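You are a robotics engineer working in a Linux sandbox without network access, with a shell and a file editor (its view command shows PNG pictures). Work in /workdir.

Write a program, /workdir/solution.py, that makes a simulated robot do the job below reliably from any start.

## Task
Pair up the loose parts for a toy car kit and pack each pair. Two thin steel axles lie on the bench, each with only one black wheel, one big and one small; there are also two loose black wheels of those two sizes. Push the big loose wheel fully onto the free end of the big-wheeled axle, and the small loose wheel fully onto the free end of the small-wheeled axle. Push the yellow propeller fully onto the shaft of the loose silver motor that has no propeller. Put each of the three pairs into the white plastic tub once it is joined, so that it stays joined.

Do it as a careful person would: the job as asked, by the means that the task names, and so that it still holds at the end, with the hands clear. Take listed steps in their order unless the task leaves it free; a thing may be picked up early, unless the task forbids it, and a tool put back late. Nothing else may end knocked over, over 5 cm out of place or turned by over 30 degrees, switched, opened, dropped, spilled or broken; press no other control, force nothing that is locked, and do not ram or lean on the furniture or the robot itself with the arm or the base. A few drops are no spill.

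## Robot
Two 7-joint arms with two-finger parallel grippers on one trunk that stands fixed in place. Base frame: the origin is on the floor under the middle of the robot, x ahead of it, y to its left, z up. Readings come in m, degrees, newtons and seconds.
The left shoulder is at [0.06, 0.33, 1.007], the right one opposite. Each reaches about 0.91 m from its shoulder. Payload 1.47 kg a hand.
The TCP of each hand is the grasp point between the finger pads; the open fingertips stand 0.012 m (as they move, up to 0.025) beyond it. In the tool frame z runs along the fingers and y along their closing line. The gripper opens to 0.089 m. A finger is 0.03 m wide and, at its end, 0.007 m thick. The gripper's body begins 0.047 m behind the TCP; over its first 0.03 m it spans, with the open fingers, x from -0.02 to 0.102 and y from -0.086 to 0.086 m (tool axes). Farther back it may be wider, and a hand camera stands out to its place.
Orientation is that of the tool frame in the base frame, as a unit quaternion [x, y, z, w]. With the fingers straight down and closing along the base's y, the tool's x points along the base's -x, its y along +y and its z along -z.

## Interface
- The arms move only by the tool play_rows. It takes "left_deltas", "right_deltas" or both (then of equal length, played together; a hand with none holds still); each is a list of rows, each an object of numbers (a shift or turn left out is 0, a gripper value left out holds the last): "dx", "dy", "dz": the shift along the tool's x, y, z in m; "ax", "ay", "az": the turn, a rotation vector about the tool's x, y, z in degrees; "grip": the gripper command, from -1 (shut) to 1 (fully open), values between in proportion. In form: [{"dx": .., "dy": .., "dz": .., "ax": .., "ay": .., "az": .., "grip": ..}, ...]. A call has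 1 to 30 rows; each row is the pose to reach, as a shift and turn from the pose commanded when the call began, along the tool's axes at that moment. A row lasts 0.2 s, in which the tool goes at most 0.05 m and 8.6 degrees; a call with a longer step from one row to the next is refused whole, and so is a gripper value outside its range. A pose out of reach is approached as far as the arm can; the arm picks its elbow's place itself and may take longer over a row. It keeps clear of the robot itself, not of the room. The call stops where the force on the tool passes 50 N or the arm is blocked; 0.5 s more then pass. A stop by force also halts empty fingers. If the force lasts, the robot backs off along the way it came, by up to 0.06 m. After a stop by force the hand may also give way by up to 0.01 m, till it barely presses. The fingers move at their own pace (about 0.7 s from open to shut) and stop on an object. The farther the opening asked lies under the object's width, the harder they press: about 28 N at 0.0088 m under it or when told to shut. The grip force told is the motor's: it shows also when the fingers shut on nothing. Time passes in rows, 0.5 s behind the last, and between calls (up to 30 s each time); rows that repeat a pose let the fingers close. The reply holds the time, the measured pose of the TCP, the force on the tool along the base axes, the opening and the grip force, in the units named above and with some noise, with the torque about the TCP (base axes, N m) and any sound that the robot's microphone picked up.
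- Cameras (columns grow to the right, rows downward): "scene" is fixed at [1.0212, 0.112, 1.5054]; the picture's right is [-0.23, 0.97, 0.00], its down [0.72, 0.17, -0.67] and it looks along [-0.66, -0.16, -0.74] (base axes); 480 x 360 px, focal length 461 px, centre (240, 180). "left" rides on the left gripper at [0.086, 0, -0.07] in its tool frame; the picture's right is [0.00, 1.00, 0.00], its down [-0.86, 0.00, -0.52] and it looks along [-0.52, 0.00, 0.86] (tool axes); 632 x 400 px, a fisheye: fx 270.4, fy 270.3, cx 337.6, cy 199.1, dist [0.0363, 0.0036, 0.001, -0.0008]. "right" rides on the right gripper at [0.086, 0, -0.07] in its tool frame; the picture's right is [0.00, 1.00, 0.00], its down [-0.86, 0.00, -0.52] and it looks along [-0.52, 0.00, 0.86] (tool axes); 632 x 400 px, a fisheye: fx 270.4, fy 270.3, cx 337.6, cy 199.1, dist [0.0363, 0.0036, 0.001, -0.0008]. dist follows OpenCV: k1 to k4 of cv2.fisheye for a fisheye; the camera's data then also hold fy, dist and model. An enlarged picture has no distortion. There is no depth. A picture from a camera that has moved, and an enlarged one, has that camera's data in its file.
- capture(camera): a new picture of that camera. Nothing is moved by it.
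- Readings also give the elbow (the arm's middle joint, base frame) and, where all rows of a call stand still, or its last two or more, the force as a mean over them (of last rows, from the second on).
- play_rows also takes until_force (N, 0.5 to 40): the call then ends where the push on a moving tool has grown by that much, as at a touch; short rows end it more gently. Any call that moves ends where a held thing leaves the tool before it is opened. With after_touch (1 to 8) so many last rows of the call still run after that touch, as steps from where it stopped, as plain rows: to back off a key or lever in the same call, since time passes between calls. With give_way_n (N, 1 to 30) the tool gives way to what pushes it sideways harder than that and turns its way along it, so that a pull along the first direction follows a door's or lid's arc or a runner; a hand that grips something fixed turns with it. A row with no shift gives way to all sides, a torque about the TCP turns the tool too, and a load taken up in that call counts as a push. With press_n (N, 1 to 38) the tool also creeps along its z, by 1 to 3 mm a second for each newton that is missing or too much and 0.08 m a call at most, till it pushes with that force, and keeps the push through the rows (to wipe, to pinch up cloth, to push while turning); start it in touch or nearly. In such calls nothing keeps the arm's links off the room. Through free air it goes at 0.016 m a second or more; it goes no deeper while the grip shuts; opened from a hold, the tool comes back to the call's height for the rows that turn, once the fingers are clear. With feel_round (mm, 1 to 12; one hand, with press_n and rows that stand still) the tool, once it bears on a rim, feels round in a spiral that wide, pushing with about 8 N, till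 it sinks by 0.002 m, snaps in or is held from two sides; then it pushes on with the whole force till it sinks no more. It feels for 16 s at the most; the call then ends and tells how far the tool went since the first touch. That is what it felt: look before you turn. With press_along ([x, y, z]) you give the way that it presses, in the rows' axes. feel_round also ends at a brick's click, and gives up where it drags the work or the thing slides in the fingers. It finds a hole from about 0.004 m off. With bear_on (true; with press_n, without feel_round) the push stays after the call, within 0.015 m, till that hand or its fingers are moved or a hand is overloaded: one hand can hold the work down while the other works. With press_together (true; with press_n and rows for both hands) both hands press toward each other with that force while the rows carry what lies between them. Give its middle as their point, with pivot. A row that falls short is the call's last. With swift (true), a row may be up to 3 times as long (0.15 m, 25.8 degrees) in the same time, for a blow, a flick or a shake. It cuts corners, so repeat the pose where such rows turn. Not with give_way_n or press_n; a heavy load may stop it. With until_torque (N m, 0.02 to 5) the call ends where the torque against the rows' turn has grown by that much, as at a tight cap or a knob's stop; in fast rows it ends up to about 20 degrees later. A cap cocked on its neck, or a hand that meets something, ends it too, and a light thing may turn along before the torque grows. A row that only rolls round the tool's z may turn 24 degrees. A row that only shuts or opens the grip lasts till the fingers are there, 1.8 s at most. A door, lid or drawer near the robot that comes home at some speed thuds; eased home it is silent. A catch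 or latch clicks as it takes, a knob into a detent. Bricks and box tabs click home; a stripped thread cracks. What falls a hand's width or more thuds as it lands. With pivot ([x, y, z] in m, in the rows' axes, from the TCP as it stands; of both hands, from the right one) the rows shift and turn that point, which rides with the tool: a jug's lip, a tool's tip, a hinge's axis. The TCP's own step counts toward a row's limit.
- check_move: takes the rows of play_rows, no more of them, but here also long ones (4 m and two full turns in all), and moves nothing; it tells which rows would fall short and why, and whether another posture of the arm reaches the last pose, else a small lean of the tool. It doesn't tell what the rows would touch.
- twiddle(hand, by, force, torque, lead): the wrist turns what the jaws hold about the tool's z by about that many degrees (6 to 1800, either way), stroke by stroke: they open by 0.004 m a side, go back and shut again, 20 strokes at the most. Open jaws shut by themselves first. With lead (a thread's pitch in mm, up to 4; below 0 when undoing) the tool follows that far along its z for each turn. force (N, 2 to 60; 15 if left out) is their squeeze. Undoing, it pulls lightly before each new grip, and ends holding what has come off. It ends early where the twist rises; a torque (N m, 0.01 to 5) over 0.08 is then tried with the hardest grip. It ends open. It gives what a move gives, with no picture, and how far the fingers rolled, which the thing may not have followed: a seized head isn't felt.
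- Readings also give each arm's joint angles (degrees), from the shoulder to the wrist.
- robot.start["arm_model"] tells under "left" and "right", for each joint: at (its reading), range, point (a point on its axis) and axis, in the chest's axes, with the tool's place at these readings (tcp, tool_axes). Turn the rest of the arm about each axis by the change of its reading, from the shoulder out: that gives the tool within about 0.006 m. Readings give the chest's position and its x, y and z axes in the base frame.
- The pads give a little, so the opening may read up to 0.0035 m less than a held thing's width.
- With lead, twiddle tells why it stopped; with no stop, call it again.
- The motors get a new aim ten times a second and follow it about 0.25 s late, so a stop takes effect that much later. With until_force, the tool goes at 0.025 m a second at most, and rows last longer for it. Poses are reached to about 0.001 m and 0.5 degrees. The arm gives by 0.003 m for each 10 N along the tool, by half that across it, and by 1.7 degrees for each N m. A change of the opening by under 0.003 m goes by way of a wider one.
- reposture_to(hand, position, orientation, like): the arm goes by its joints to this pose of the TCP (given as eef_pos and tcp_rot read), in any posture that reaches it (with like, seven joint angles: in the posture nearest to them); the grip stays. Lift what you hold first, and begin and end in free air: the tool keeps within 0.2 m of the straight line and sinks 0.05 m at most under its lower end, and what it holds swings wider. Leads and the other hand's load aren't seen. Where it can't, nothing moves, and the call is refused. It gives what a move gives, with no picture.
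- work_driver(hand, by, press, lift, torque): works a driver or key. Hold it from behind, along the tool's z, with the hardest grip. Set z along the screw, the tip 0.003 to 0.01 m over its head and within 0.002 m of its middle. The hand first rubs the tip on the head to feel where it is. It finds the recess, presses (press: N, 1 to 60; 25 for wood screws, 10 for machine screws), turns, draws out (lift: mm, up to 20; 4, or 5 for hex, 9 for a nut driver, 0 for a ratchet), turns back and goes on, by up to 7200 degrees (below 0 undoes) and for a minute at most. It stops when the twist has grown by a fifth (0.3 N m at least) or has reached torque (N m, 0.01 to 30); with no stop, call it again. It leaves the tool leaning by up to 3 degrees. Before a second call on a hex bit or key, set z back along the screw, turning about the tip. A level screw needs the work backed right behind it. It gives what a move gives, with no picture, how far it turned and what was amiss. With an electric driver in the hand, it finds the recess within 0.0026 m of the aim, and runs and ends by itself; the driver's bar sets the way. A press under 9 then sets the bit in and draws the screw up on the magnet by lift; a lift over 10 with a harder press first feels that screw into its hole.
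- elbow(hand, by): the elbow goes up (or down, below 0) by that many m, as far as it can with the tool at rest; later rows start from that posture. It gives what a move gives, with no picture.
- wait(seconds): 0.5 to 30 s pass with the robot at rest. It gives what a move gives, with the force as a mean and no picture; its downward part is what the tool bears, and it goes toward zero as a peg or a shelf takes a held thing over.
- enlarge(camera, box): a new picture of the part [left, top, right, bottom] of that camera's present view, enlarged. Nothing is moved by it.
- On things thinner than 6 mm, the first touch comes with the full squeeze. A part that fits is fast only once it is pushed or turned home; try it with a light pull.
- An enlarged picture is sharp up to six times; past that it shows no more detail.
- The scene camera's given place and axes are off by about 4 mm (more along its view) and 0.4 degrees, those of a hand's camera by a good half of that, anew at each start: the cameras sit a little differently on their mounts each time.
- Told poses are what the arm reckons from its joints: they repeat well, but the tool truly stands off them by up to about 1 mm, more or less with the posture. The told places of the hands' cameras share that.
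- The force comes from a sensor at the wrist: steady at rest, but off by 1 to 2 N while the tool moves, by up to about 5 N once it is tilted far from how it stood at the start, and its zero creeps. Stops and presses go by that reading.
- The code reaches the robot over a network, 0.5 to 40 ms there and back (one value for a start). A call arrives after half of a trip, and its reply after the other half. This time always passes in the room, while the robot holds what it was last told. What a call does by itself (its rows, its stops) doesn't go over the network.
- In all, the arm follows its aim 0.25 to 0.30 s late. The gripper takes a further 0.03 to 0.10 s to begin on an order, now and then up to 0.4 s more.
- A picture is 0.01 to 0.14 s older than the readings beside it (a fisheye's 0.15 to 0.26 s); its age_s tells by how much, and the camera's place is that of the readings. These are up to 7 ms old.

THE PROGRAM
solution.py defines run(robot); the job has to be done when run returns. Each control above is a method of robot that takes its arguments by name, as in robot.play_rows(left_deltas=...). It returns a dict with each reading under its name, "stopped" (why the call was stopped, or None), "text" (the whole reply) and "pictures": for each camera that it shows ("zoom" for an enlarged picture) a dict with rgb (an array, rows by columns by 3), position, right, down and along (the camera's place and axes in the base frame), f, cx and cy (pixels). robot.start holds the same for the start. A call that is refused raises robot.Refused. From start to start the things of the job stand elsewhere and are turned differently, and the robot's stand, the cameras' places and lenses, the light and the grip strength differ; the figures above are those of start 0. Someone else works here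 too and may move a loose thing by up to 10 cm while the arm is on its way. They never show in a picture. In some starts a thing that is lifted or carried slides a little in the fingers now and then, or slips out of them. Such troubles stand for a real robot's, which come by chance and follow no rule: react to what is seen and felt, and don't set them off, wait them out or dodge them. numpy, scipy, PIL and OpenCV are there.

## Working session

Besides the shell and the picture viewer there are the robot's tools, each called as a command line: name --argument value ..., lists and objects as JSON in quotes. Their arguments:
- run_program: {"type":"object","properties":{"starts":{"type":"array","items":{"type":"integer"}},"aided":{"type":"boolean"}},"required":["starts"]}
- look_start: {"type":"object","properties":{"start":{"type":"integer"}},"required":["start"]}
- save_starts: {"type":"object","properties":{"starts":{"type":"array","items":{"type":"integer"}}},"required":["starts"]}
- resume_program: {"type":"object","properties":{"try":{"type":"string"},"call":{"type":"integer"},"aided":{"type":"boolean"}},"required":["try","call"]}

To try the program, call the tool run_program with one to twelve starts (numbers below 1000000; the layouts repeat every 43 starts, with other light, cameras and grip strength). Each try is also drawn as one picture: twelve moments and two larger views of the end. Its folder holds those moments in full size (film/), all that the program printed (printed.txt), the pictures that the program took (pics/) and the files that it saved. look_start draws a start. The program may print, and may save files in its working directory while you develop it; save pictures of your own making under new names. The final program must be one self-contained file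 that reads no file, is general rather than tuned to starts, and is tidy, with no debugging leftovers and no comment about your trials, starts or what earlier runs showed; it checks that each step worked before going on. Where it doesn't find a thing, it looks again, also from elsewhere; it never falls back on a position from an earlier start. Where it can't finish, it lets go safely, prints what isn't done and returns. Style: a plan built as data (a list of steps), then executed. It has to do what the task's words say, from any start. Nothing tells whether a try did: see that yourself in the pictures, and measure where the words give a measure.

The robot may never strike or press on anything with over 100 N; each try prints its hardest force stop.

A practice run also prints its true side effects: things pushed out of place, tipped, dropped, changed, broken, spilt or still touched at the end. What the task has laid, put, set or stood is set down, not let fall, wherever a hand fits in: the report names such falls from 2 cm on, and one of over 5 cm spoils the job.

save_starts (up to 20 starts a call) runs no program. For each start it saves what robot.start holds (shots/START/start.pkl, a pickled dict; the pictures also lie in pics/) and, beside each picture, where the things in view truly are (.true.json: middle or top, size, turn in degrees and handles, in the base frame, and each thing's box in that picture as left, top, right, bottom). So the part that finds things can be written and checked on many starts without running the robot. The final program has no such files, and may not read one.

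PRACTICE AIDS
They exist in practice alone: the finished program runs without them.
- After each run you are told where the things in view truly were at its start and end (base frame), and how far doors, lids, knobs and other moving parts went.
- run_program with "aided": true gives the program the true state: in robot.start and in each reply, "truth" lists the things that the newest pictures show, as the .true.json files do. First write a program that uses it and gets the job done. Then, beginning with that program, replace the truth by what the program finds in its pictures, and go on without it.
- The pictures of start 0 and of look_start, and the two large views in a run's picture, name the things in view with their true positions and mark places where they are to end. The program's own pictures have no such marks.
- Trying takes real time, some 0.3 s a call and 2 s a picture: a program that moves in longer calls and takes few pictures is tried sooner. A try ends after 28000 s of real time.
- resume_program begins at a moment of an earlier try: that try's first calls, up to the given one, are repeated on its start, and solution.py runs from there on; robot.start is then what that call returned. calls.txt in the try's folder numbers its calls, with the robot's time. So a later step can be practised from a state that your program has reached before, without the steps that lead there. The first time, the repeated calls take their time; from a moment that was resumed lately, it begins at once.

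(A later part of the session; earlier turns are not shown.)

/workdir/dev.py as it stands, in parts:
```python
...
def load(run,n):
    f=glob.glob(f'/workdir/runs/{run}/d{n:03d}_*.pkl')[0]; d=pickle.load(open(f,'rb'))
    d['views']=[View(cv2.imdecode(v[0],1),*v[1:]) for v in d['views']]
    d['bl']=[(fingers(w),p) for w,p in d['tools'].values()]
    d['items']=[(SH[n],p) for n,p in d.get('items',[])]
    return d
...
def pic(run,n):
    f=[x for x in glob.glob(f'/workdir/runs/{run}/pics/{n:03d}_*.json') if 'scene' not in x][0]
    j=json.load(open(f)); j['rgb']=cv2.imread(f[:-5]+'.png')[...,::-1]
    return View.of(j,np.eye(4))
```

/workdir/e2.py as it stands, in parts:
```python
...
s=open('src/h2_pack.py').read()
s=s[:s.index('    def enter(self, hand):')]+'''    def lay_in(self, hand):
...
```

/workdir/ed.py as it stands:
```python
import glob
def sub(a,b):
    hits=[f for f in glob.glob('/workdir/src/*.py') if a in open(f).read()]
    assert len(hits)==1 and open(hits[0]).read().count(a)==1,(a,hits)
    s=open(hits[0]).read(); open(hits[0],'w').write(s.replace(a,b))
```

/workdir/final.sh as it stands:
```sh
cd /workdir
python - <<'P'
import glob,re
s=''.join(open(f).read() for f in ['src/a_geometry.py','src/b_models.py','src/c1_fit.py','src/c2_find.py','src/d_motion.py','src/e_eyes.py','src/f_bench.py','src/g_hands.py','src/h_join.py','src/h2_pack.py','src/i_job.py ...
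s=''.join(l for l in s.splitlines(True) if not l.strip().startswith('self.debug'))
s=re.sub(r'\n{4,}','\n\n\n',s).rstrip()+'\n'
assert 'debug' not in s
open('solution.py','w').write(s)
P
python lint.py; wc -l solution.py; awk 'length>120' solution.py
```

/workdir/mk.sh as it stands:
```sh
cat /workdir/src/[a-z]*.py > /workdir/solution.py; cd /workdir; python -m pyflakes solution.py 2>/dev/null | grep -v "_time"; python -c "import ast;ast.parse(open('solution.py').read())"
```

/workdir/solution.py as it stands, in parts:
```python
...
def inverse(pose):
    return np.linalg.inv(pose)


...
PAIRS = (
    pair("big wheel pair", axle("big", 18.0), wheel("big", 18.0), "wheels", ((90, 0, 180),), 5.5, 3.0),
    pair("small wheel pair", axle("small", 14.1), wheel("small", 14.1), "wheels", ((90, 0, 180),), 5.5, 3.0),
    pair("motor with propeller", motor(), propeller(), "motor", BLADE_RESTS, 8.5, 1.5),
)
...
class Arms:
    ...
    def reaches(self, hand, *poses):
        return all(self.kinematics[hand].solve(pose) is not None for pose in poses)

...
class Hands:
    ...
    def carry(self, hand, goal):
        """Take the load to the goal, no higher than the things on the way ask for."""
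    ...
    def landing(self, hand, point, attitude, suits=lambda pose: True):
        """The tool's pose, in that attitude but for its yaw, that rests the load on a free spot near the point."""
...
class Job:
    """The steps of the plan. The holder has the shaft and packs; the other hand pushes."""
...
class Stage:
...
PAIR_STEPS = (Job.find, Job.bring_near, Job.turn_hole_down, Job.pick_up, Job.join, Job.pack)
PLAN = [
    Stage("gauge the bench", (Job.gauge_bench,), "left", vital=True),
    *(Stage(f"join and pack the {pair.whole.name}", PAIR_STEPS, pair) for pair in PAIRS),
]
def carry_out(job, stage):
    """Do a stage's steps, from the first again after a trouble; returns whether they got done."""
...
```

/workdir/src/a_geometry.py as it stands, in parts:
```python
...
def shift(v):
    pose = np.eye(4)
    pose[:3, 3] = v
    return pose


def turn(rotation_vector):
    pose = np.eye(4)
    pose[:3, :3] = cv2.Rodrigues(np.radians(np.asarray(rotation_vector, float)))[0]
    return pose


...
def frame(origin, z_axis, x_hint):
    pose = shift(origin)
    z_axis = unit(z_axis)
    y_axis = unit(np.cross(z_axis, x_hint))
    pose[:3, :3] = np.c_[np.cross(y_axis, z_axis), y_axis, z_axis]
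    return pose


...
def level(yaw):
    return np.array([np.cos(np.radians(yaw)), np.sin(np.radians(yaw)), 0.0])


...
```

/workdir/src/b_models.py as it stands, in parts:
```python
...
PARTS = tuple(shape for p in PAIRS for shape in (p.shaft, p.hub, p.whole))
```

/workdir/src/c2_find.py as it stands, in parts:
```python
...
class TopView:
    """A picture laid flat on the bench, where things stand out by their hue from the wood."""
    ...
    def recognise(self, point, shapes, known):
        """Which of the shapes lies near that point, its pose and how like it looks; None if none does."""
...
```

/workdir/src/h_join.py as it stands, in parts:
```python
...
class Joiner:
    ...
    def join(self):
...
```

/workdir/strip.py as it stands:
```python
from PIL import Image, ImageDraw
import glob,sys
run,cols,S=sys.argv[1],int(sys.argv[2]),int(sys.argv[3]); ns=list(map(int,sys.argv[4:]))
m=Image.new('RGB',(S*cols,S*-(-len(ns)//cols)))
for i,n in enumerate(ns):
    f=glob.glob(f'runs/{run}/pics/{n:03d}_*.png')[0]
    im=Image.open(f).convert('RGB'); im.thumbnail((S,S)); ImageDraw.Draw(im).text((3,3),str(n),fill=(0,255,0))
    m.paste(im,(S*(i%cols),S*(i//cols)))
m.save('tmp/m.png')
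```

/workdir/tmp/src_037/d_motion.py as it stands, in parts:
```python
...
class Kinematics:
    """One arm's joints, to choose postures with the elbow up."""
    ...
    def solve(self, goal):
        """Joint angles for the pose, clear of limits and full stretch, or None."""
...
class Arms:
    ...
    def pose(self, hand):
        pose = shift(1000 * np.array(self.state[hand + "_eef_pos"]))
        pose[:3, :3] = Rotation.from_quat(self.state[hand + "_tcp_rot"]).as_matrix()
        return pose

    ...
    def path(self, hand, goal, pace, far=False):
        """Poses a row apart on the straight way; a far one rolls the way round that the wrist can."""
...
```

View /workdir/tmp/m.png

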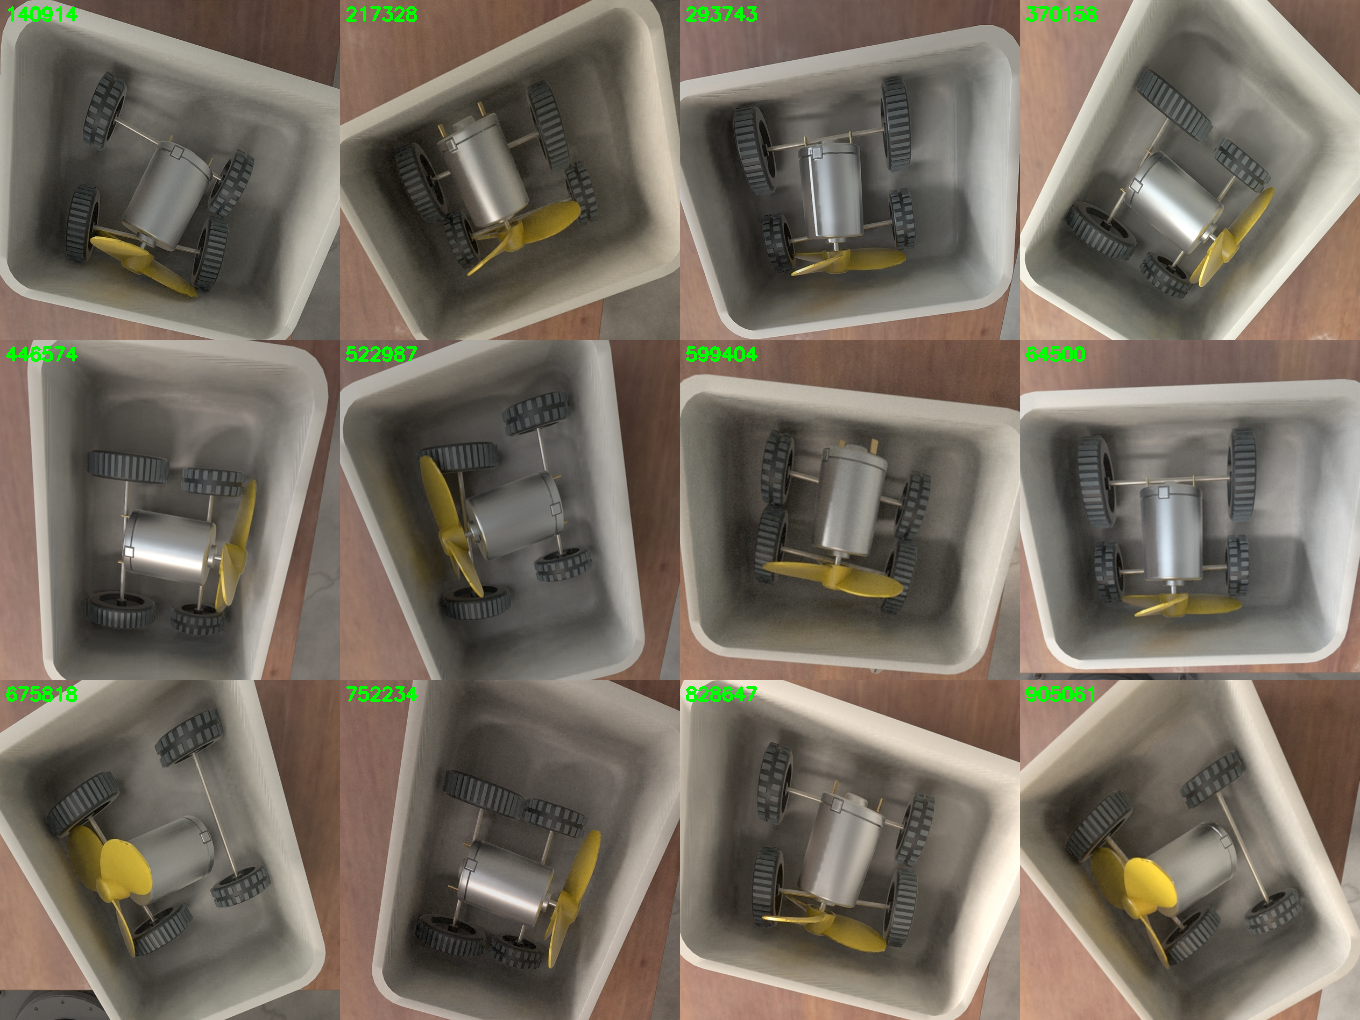

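View /workdir/runs/049_start522987/film.png

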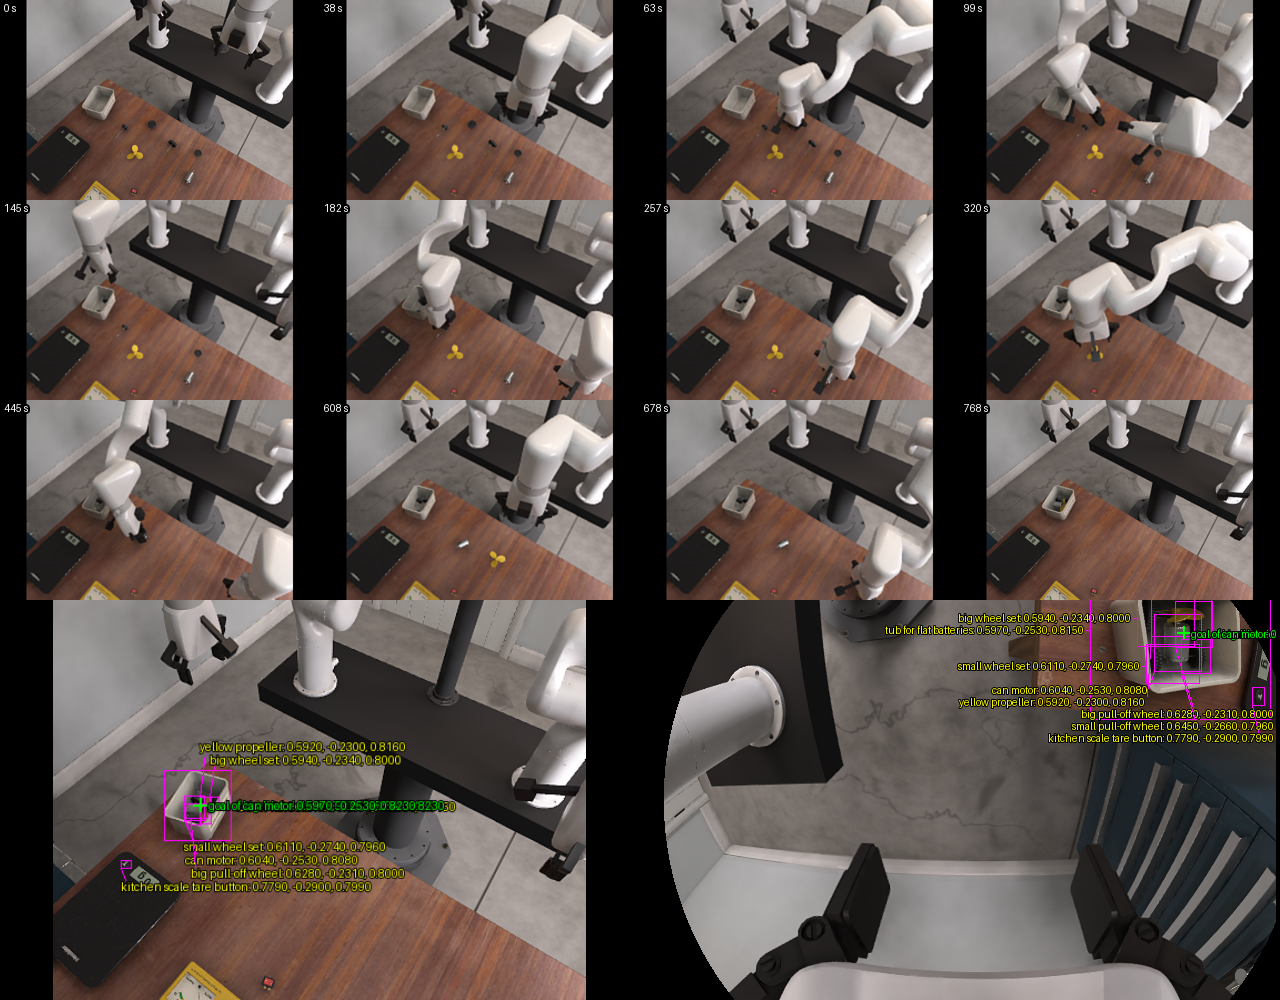

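```bash
cd /workdir && cat > tmp/r7.py <<'E'
from dev import *
import os
for run in ('049_start64500','049_start370158','049_start522987'):
    print(run)
    for f in sorted(glob.glob(f'runs/{run}/pics/*.json')):
        n=int(os.path.basename(f)[:3])
        if n<175 or n>(300 if '522987' not in run else 520): continue
        if 'zoom' not in f: print(' ',n,'wide',end=';'); continue
        v=pic(run,n); d=v.pose[:3,2]; p=v.eye+d*(790-v.eye[2])/d[2]
        if v.eye[2]<990 or d[2]>-.5: print(' ',n,'near',end=';'); continue
        try: s=TopView(v,780.,[]).recognise(p,PARTS,[])
        except Exception: s=None
        print('\n ',n,p[:2].round(),s and (s[0].name,s[1][:2,3].round(),s[1][:3,2],round(float(s[2]),2)),end=';')
    print()
E
python - < tmp/r7.py 2>/dev/null
```

```text
049_start64500
  180 near;  181 near;
  192 [ 434. -205.] None;
  193 [ 434. -205.] None;
  198 [599. 221.] ('motor', array([634., 223.]), array([-1.  , -0.01,  0.08]), 0.51);  202 near;
  218 [653. -17.] ('propeller', array([678.,  -1.]), array([-0.03,  0.  , -1.  ]), 0.8);  222 near;
  233 [556.  35.] ('motor', array([598.,  32.]), array([-1.  , -0.01, -0.01]), 0.62);  236 near;  254 wide;
  255 [646. 198.] None;
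  256 [646. 198.] None;
  257 [646. 198.] None;  263 wide;
  264 [ 645. -198.] None;
  269 [609. 299.] ('propeller', array([624., 320.]), array([-0.02, -0.  , -1.  ]), 0.81);  272 near;
  283 [466.  21.] ('motor', array([507.,  22.]), array([-1.  , -0.02, -0.02]), 0.63);  286 near;  297 near;  298 near;
049_start370158
  183 near;  184 near;
  194 [ 498. -182.] None;
  195 [ 498. -182.] None;
  201 [647. 269.] ('motor', array([689., 269.]), array([-1.  , -0.01, -0.01]), 0.63);  204 near;  215 wide;
  216 [645. 199.] None;  222 wide;
  223 [ 645. -199.] None;  228 wide;  234 wide;
  235 [ 433. -201.] None;
  236 [ 433. -201.] None;  241 wide;
  242 [725. 128.] None;
  243 [725. 128.] None;  249 wide;
  254 [743. 270.] ('motor', array([782., 270.]), array([-1.  ,  0.01, -0.01]), 0.64);  257 near;  275 near;  278 near;
  290 [610. -20.] ('motor', array([653., -19.]), array([-1.  ,  0.01, -0.02]), 0.66);  293 near;
049_start522987
  176 near;  177 near;
  189 [ 488. -256.] None;
  190 [ 488. -256.] None;
  195 [598. 221.] ('motor', array([641., 220.]), array([-1.  ,  0.01, -0.02]), 0.64);  199 near;  210 wide;
  211 [644. 197.] None;
  212 [644. 197.] ('motor', array([674., 157.]), array([-0.79,  0.61,  0.01]), 0.72);
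  213 [644. 197.] None;  218 wide;
  219 [ 643. -199.] None;
  225 [641. 183.] ('motor', array([673., 159.]), array([-0.8 ,  0.6 ,  0.02]), 0.57);  228 near;
  244 [706.  -4.] ('propeller', array([679.,   1.]), array([-0.  ,  0.02, -1.  ]), 0.78);  250 near;
  262 [545.  19.] ('motor', array([577.,  -6.]), array([-0.8 ,  0.61,  0.03]), 0.66);  265 near;  291 wide;
  292 [645. 198.] None;
  293 [645. 198.] None;
  294 [645. 198.] None;  300 wide;
  301 [ 644. -198.] None;
  306 [553. 303.] ('propeller', array([576., 324.]), array([-0.02, -0.02, -1.  ]), 0.79);  309 near;
  320 [565.  19.] ('motor', array([573., -21.]), array([ 0.19, -0.98, -0.03]), 0.41);  325 near;  352 wide;
  353 [645. 198.] ('propeller', array([644., 168.]), array([-0.  , -0.01,  1.  ]), 0.74);
  354 [645. 198.] None;
  355 [645. 198.] None;  360 wide;
  361 [ 643. -198.] None;
  366 [600. 191.] ('propeller', array([646., 167.]), array([ 0.  , -0.01,  1.  ]), 0.8);  370 near;  391 wide;
  392 [644. 197.] None;
  393 [644. 197.] None;
  394 [644. 197.] None;  399 wide;
  400 [ 643. -197.] None;
  405 [662.  62.] None;  408 near;
  426 [516. -20.] ('propeller', array([539.,  -2.]), array([0.03, 0.01, 1.  ]), 0.77);  429 near;  450 wide;
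  451 [645. 198.] None;
  453 [645. 198.] None;  458 wide;
  463 [632. 153.] ('propeller', array([606., 143.]), array([-0.01,  0.03, -1.  ]), 0.81);  468 near;  486 wide;
  487 [645. 196.] None;
  488 [645. 196.] None;
  489 [645. 196.] None;  494 wide;
  495 [ 644. -198.] None;
  500 [578. 350.] ('propeller', array([603., 332.]), array([-0.01,  0.03, -1.  ]), 0.73);  503 near;
  514 [671. -12.] ('motor', array([637.,   3.]), array([ 0.89, -0.45, -0.01]), 0.67);  517 near;
```

```bash
cd /workdir && python - <<'E'
import glob,os
run='runs/049_start522987'
pics=sorted(int(os.path.basename(f)[:3]) for f in glob.glob(run+'/pics/*.json') if not os.path.basename(f).startswith('000'))
L=open(run+'/calls.txt').read().splitlines(); k=0; out=[]
for l in L:
    if l.split()[-1] in('enlarge','capture'):
        l+=f' [pic {pics[k]}]'; k+=1
    out.append(l)
i=[j for j,l in enumerate(out) if '[pic 366]' in l][0]; j=[j for j,l in enumerate(out) if '[pic 391]' in l][0]
print('; '.join(out[i:j+1]))
i=[j for j,l in enumerate(out) if '[pic 426]' in l][0]; j=[j for j,l in enumerate(out) if '[pic 450]' in l][0]
print('; '.join(out[i:j+1]))
E
ls shots | head -3; python strip.py 049_start522987 6 250 366 370 392 393 405 408
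```

```text
323 491.1 s enlarge [pic 366]; 324 492.7 s play_rows; 325 494.5 s play_rows; 326 494.5 s enlarge [pic 370]; 327 495.9 s play_rows; 328 499.3 s play_rows; 329 500.8 s play_rows; 330 501.8 s play_rows; 331 502.9 s play_rows; 332 505.0 s play_rows; 333 506.0 s play_rows; 334 509.3 s play_rows; 335 510.3 s play_rows; 336 512.0 s play_rows; 337 513.2 s play_rows; 338 516.7 s reposture_to; 339 517.6 s play_rows; 340 518.5 s play_rows; 341 519.3 s play_rows; 342 520.1 s play_rows; 343 520.8 s play_rows; 344 522.5 s reposture_to; 345 523.3 s play_rows; 346 523.4 s capture [pic 391]
380 571.3 s enlarge [pic 426]; 381 573.9 s play_rows; 382 576.3 s play_rows; 383 576.3 s enlarge [pic 429]; 384 577.9 s play_rows; 385 580.7 s play_rows; 386 581.7 s play_rows; 387 582.4 s play_rows; 388 583.6 s play_rows; 389 584.6 s play_rows; 390 587.3 s play_rows; 391 588.3 s play_rows; 392 589.0 s play_rows; 393 591.6 s play_rows; 394 592.5 s play_rows; 395 595.8 s play_rows; 396 596.9 s play_rows; 397 598.5 s play_rows; 398 599.7 s play_rows; 399 604.7 s reposture_to; 400 605.5 s play_rows; 401 607.3 s reposture_to; 402 608.1 s play_rows; 403 608.1 s capture [pic 450]
0
1
10
```

View /workdir/tmp/m.png

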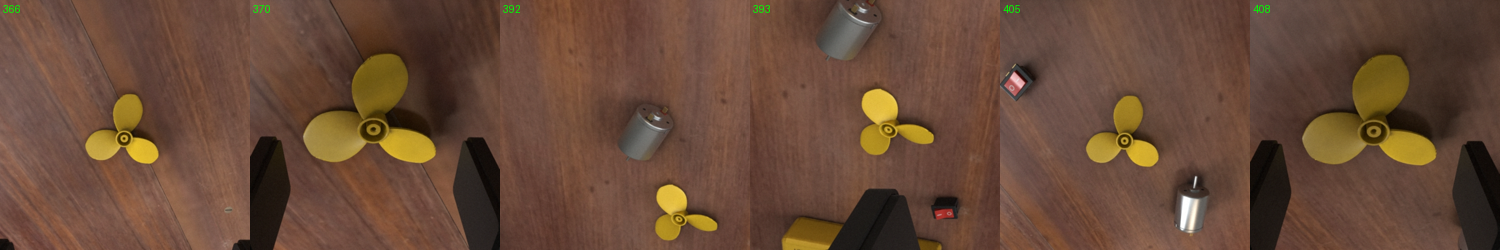

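```bash
cd /workdir && cat > tmp/r8.py <<'E'
from dev import *
st=pickle.load(open('shots/21/start.pkl','rb')) if glob.glob('shots/21/start.pkl') else pickle.load(open('shots/0/start.pkl','rb'))
chest=shift(1000*np.array(st['chest position'])); chest[:3,:3]=np.array(st['chest axes']).T
K=Kinematics(st['arm_model']['left'],chest)
rng=np.random.default_rng(0); n=bad=n2=bad2=0
for i in range(500):
    yaw=rng.uniform(0,360); p=np.array([rng.uniform(540,700),rng.uniform(100,260),825])
    tool=frame(p,-Z,level(yaw))@turn(66*Y)
    ok=lambda u:K.solve(shift(u*Z)@tool) is not None
    if ok(0) and ok(90):
        n+=1; r=[ok(u) for u in (12,20,30,40,50,60)]; mid=K.solve(frame(p+12*Z,-Z,tool[:3,0])) is not None
        if not all(r) or not mid: bad+=1; print(p.round(),round(yaw),r,mid,K.solve(tool).round())
print(n,bad)
E
python - < tmp/r8.py
```

```text
295 0
```

```bash
cd /workdir && sed -i 's/range(500)/range(2500)/; s/uniform(540,700),rng.uniform(100,260)/uniform(480,760),rng.uniform(40,360)/; s/(12,20,30,40,50,60)/(12,30,50,70,105)/' tmp/r8.py && timeout 550 python - < tmp/r8.py | tail -30
```

```text
[729.  64. 825.] 307 [True, True, True, True, True] False [  15.   44.    0.   95.  115.   39. -139.]
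[749.  41. 825.] 354 [True, True, True, True, True] False [  25.   46.    0.   89. -138.   26.  149.]
[746. 108. 825.] 11 [True, True, True, True, True] False [  24.   43.    0.   95. -120.   37.  141.]
[754.  75. 825.] 28 [True, True, True, True, True] False [ 32.  52.   0.  81. -91.  52. 127.]
[489. 170. 825.] 177 [True, True, True, True, False] True [  14.   72.    0.   39.   14.  133. -166.]
[757. 135. 825.] 8 [True, True, True, True, True] False [  20.   43.    0.   95. -128.   33.  145.]
[747.  57. 825.] 270 [True, True, True, True, True] False [   6.   68.    0.   54.   72.   73. -118.]
[755.  71. 825.] 30 [True, True, True, True, True] False [ 33.  54.   0.  78. -88.  54. 125.]
[751.  44. 825.] 6 [True, True, True, True, True] False [  28.   47.    0.   88. -117.   35.  137.]
[740.  53. 825.] 11 [True, True, True, True, True] False [  29.   46.    0.   90. -111.   40.  136.]
[731.  52. 825.] 346 [True, True, True, True, True] False [ 29.  54.   0. 102.  20. -43.  -9.]
[746.  44. 825.] 338 [True, True, True, True, True] False [ 23.  55.   0. 100.   1. -41.  -0.]
[760. 126. 825.] 282 [True, True, True, True, True] False [   1.   59.    0.   70.   78.   66. -123.]
[748.  56. 825.] 295 [True, True, True, True, True] False [  12.   50.    0.   84.   97.   47. -129.]
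[749. 113. 825.] 267 [True, True, True, True, True] False [   0.   71.    0.   47.   67.   81. -117.]
[748. 118. 825.] 294 [True, True, True, True, True] False [   5.   49.    0.   86.   92.   53. -130.]
[721.  40. 825.] 283 [True, True, True, True, True] False [  10.   52.    0.   82.   87.   57. -127.]
[740.  63. 825.] 35 [True, True, True, True, True] False [ 35.  55.   0.  75. -83.  60. 125.]
[757.  55. 825.] 326 [True, True, True, True, True] False [ 13.  57.   0.  94. -30. -40.  15.]
[749.  71. 825.] 301 [True, True, True, True, True] False [  12.   48.    0.   88.  103.   44. -132.]
[753.  88. 825.] 332 [True, True, True, True, True] False [ 13.  55.   0. 100. -20. -42.   9.]
[481. 200. 825.] 160 [True, True, True, True, True] False [ 29.  70. -25.  46.  12. 132. 167.]
[748.  84. 825.] 355 [True, True, True, True, True] False [  21.   43.    0.   93. -144.   26.  154.]
[748. 106. 825.] 284 [True, True, True, True, True] False [   4.   55.    0.   76.   82.   62. -125.]
[760. 117. 825.] 10 [True, True, True, True, True] False [  22.   45.    0.   93. -121.   35.  140.]
[727.  46. 825.] 28 [True, True, True, True, True] False [ 36.  51.   0.  83. -89.  55. 128.]
[730.  66. 825.] 357 [True, True, True, True, True] False [  24.   42.    0.   96. -138.   30.  151.]
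[742.  65. 825.] 324 [True, True, True, True, True] False [  19.   44.    0.   93.  145.   26. -154.]
[745.  64. 825.] 317 [True, True, True, True, True] False [  18.   44.    0.   93.  130.   31. -145.]
1506 33
```

```bash
cd /workdir && cat > tmp/e.py <<'E'
from ed import sub
sub('''        tool = self.landing(hand, point, self.loads[hand].grasp.tool @ turn(100 * Y))
        self.carry(hand, frame(tool[:3, 3] + 12 * Z, -Z, tool[:3, 0]))
''','''        load = self.loads[hand]

        def approach(pose, height):
            tilted = pose @ inverse(load.pose)
            return frame(tilted[:3, 3] + height * Z, -Z, tilted[:3, 0])

        tool = self.landing(hand, point, load.grasp.tool @ turn(100 * Y),
                            lambda pose: self.arms.reaches(hand, approach(pose, 12), approach(pose, 70)))
        self.carry(hand, approach(tool @ load.pose, 12))
''')
E
python - < tmp/e.py && sh mk.sh && cat >> solution.py <<'E'

def run(robot):
    job = Job(robot)
    job.bench.height = 790
    carry_out(job, PLAN[0])
    print(carry_out(job, Stage("turn", PAIR_STEPS[:3], PAIRS[2])), job.bench.places[PAIRS[2].hub][:3, 2:].T)
E
sed -n 300,323p runs/049_start522987/calls.txt | tr '\n' ';'
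```

```text
300 462.6 s play_rows;301 464.3 s play_rows;302 465.3 s play_rows;303 468.1 s reposture_to;304 469.5 s play_rows;305 470.3 s play_rows;306 471.0 s play_rows;307 473.5 s reposture_to;308 475.1 s play_rows;309 475.1 s capture;310 476.0 s enlarge;311 476.2 s enlarge;312 477.2 s enlarge;313 480.2 s reposture_to;314 481.0 s play_rows;315 482.7 s reposture_to;316 483.5 s play_rows;317 483.5 s capture;318 484.4 s enlarge;319 486.1 s reposture_to;320 486.9 s play_rows;321 490.3 s reposture_to;322 491.1 s play_rows;323 491.1 s enlarge;
```

resume_program --try "049_start522987" --call 320

```text
start 522987: the program ran to its end; ended at 613 s after 88 calls; force stops 0; side effects: none; picture: runs/050_start522987/film.png
truly, at the start (base frame, m): big wheel set middle [0.598, 0.1, 0.798], turned -90.0 degrees; tub for flat batteries middle [0.597, -0.253, 0.815], turned -164.0 degrees; small wheel set middle [0.647, -0.1, 0.794], turned -90.0 degrees; can motor middle [0.637, 0.22, 0.794], turned -90.0 degrees; small pull-off wheel middle [0.54, 0.2, 0.785], turned -90.0 degrees; big pull-off wheel middle [0.54, -0.02, 0.785], turned -90.0 degrees
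truly, at the end (base frame, m): big wheel set middle [0.597, -0.238, 0.8], turned -74.0 degrees; tub for flat batteries middle [0.597, -0.253, 0.815], turned -164.0 degrees; small wheel set middle [0.612, -0.269, 0.796], turned -74.0 degrees; can motor middle [0.637, 0.004, 0.794], turned 64.0 degrees; small pull-off wheel middle [0.645, -0.26, 0.796], turned -74.0 degrees; big pull-off wheel middle [0.63, -0.228, 0.8], turned -74.0 degrees; yellow propeller middle [0.625, 0.15, 0.785], turned -68.0 degrees; kitchen scale tare button middle [0.779, -0.29, 0.799], slid to -0.0 (shut 0.0, open 0.002); battery clip middle [0.803, 0.399, 0.806], turned -139.0 degrees
truly, parts that move: red switch rocker turns from -12 (shut) to 12 (open) degrees: -12 at the start, -12 to -12 on the way, -12 at the end; front car wheels turns from 0 (shut) to 360 (open) degrees: -0.1 at the start, -0.1 to -0.1 on the way, -0.1 at the end; rear car wheels turns from 0 (shut) to 360 (open) degrees: -0.1 at the start, -0.1 to -0.1 on the way, -0.1 at the end; pink car propeller turns from 0 (shut) to 360 (open) degrees: -0 at the start, -0 to -0 on the way, -0 at the end; kitchen scale tare button slides from 0 (shut) to 2 (open) mm: -0 at the start, -0 to -0 on the way, -0 at the end; vice screw bar turns from 0 (shut) to 200 (open) degrees: 0 at the start, 0 to 0 on the way, 0 at the end; glue gun trigger turns from 0 (shut) to 26 (open) degrees: -0 at the start, -0 to -0 on the way, -0 at the end; battery test key slides from 0 (shut) to 3 (open) mm: -0 at the start, -0 to -0 on the way, -0 at the end
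True [[ -0.     0.02  -1.  ]
 [622.79 146.31 785.62]]
```

```bash
cd /workdir && sh final.sh; grep -c -i "debug\|harness" solution.py; diff tmp/solution_049.py solution.py; python -c "
for ls,base in (([2,5,7,9,12,13,15,16,18,20,21,22],1650),([23,24,26,29,31,32,34,36,39,41,11,33],1900)):
    print([ (base+1777*i)*43+l for i,l in enumerate(ls)])"
```

```text
unused landing {'pose'}
unused set_down {'pose'}
unused top []
unused attrs set()
1672 solution.py
0
1155,1156c1155,1163
<         tool = self.landing(hand, point, self.loads[hand].grasp.tool @ turn(100 * Y))
<         self.carry(hand, frame(tool[:3, 3] + 12 * Z, -Z, tool[:3, 0]))
---
>         load = self.loads[hand]
> 
>         def approach(pose, height):
>             tilted = pose @ inverse(load.pose)
>             return frame(tilted[:3, 3] + height * Z, -Z, tilted[:3, 0])
> 
>         tool = self.landing(hand, point, load.grasp.tool @ turn(100 * Y),
>                             lambda pose: self.arms.reaches(hand, approach(pose, 12), approach(pose, 70)))
>         self.carry(hand, approach(tool @ load.pose, 12))
[70952, 147366, 223779, 300192, 376606, 453018, 529431, 605843, 682256, 758669, 835081, 911493]
[81723, 158135, 234548, 310962, 387375, 463787, 540200, 616613, 693027, 769440, 845821, 922254]
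```

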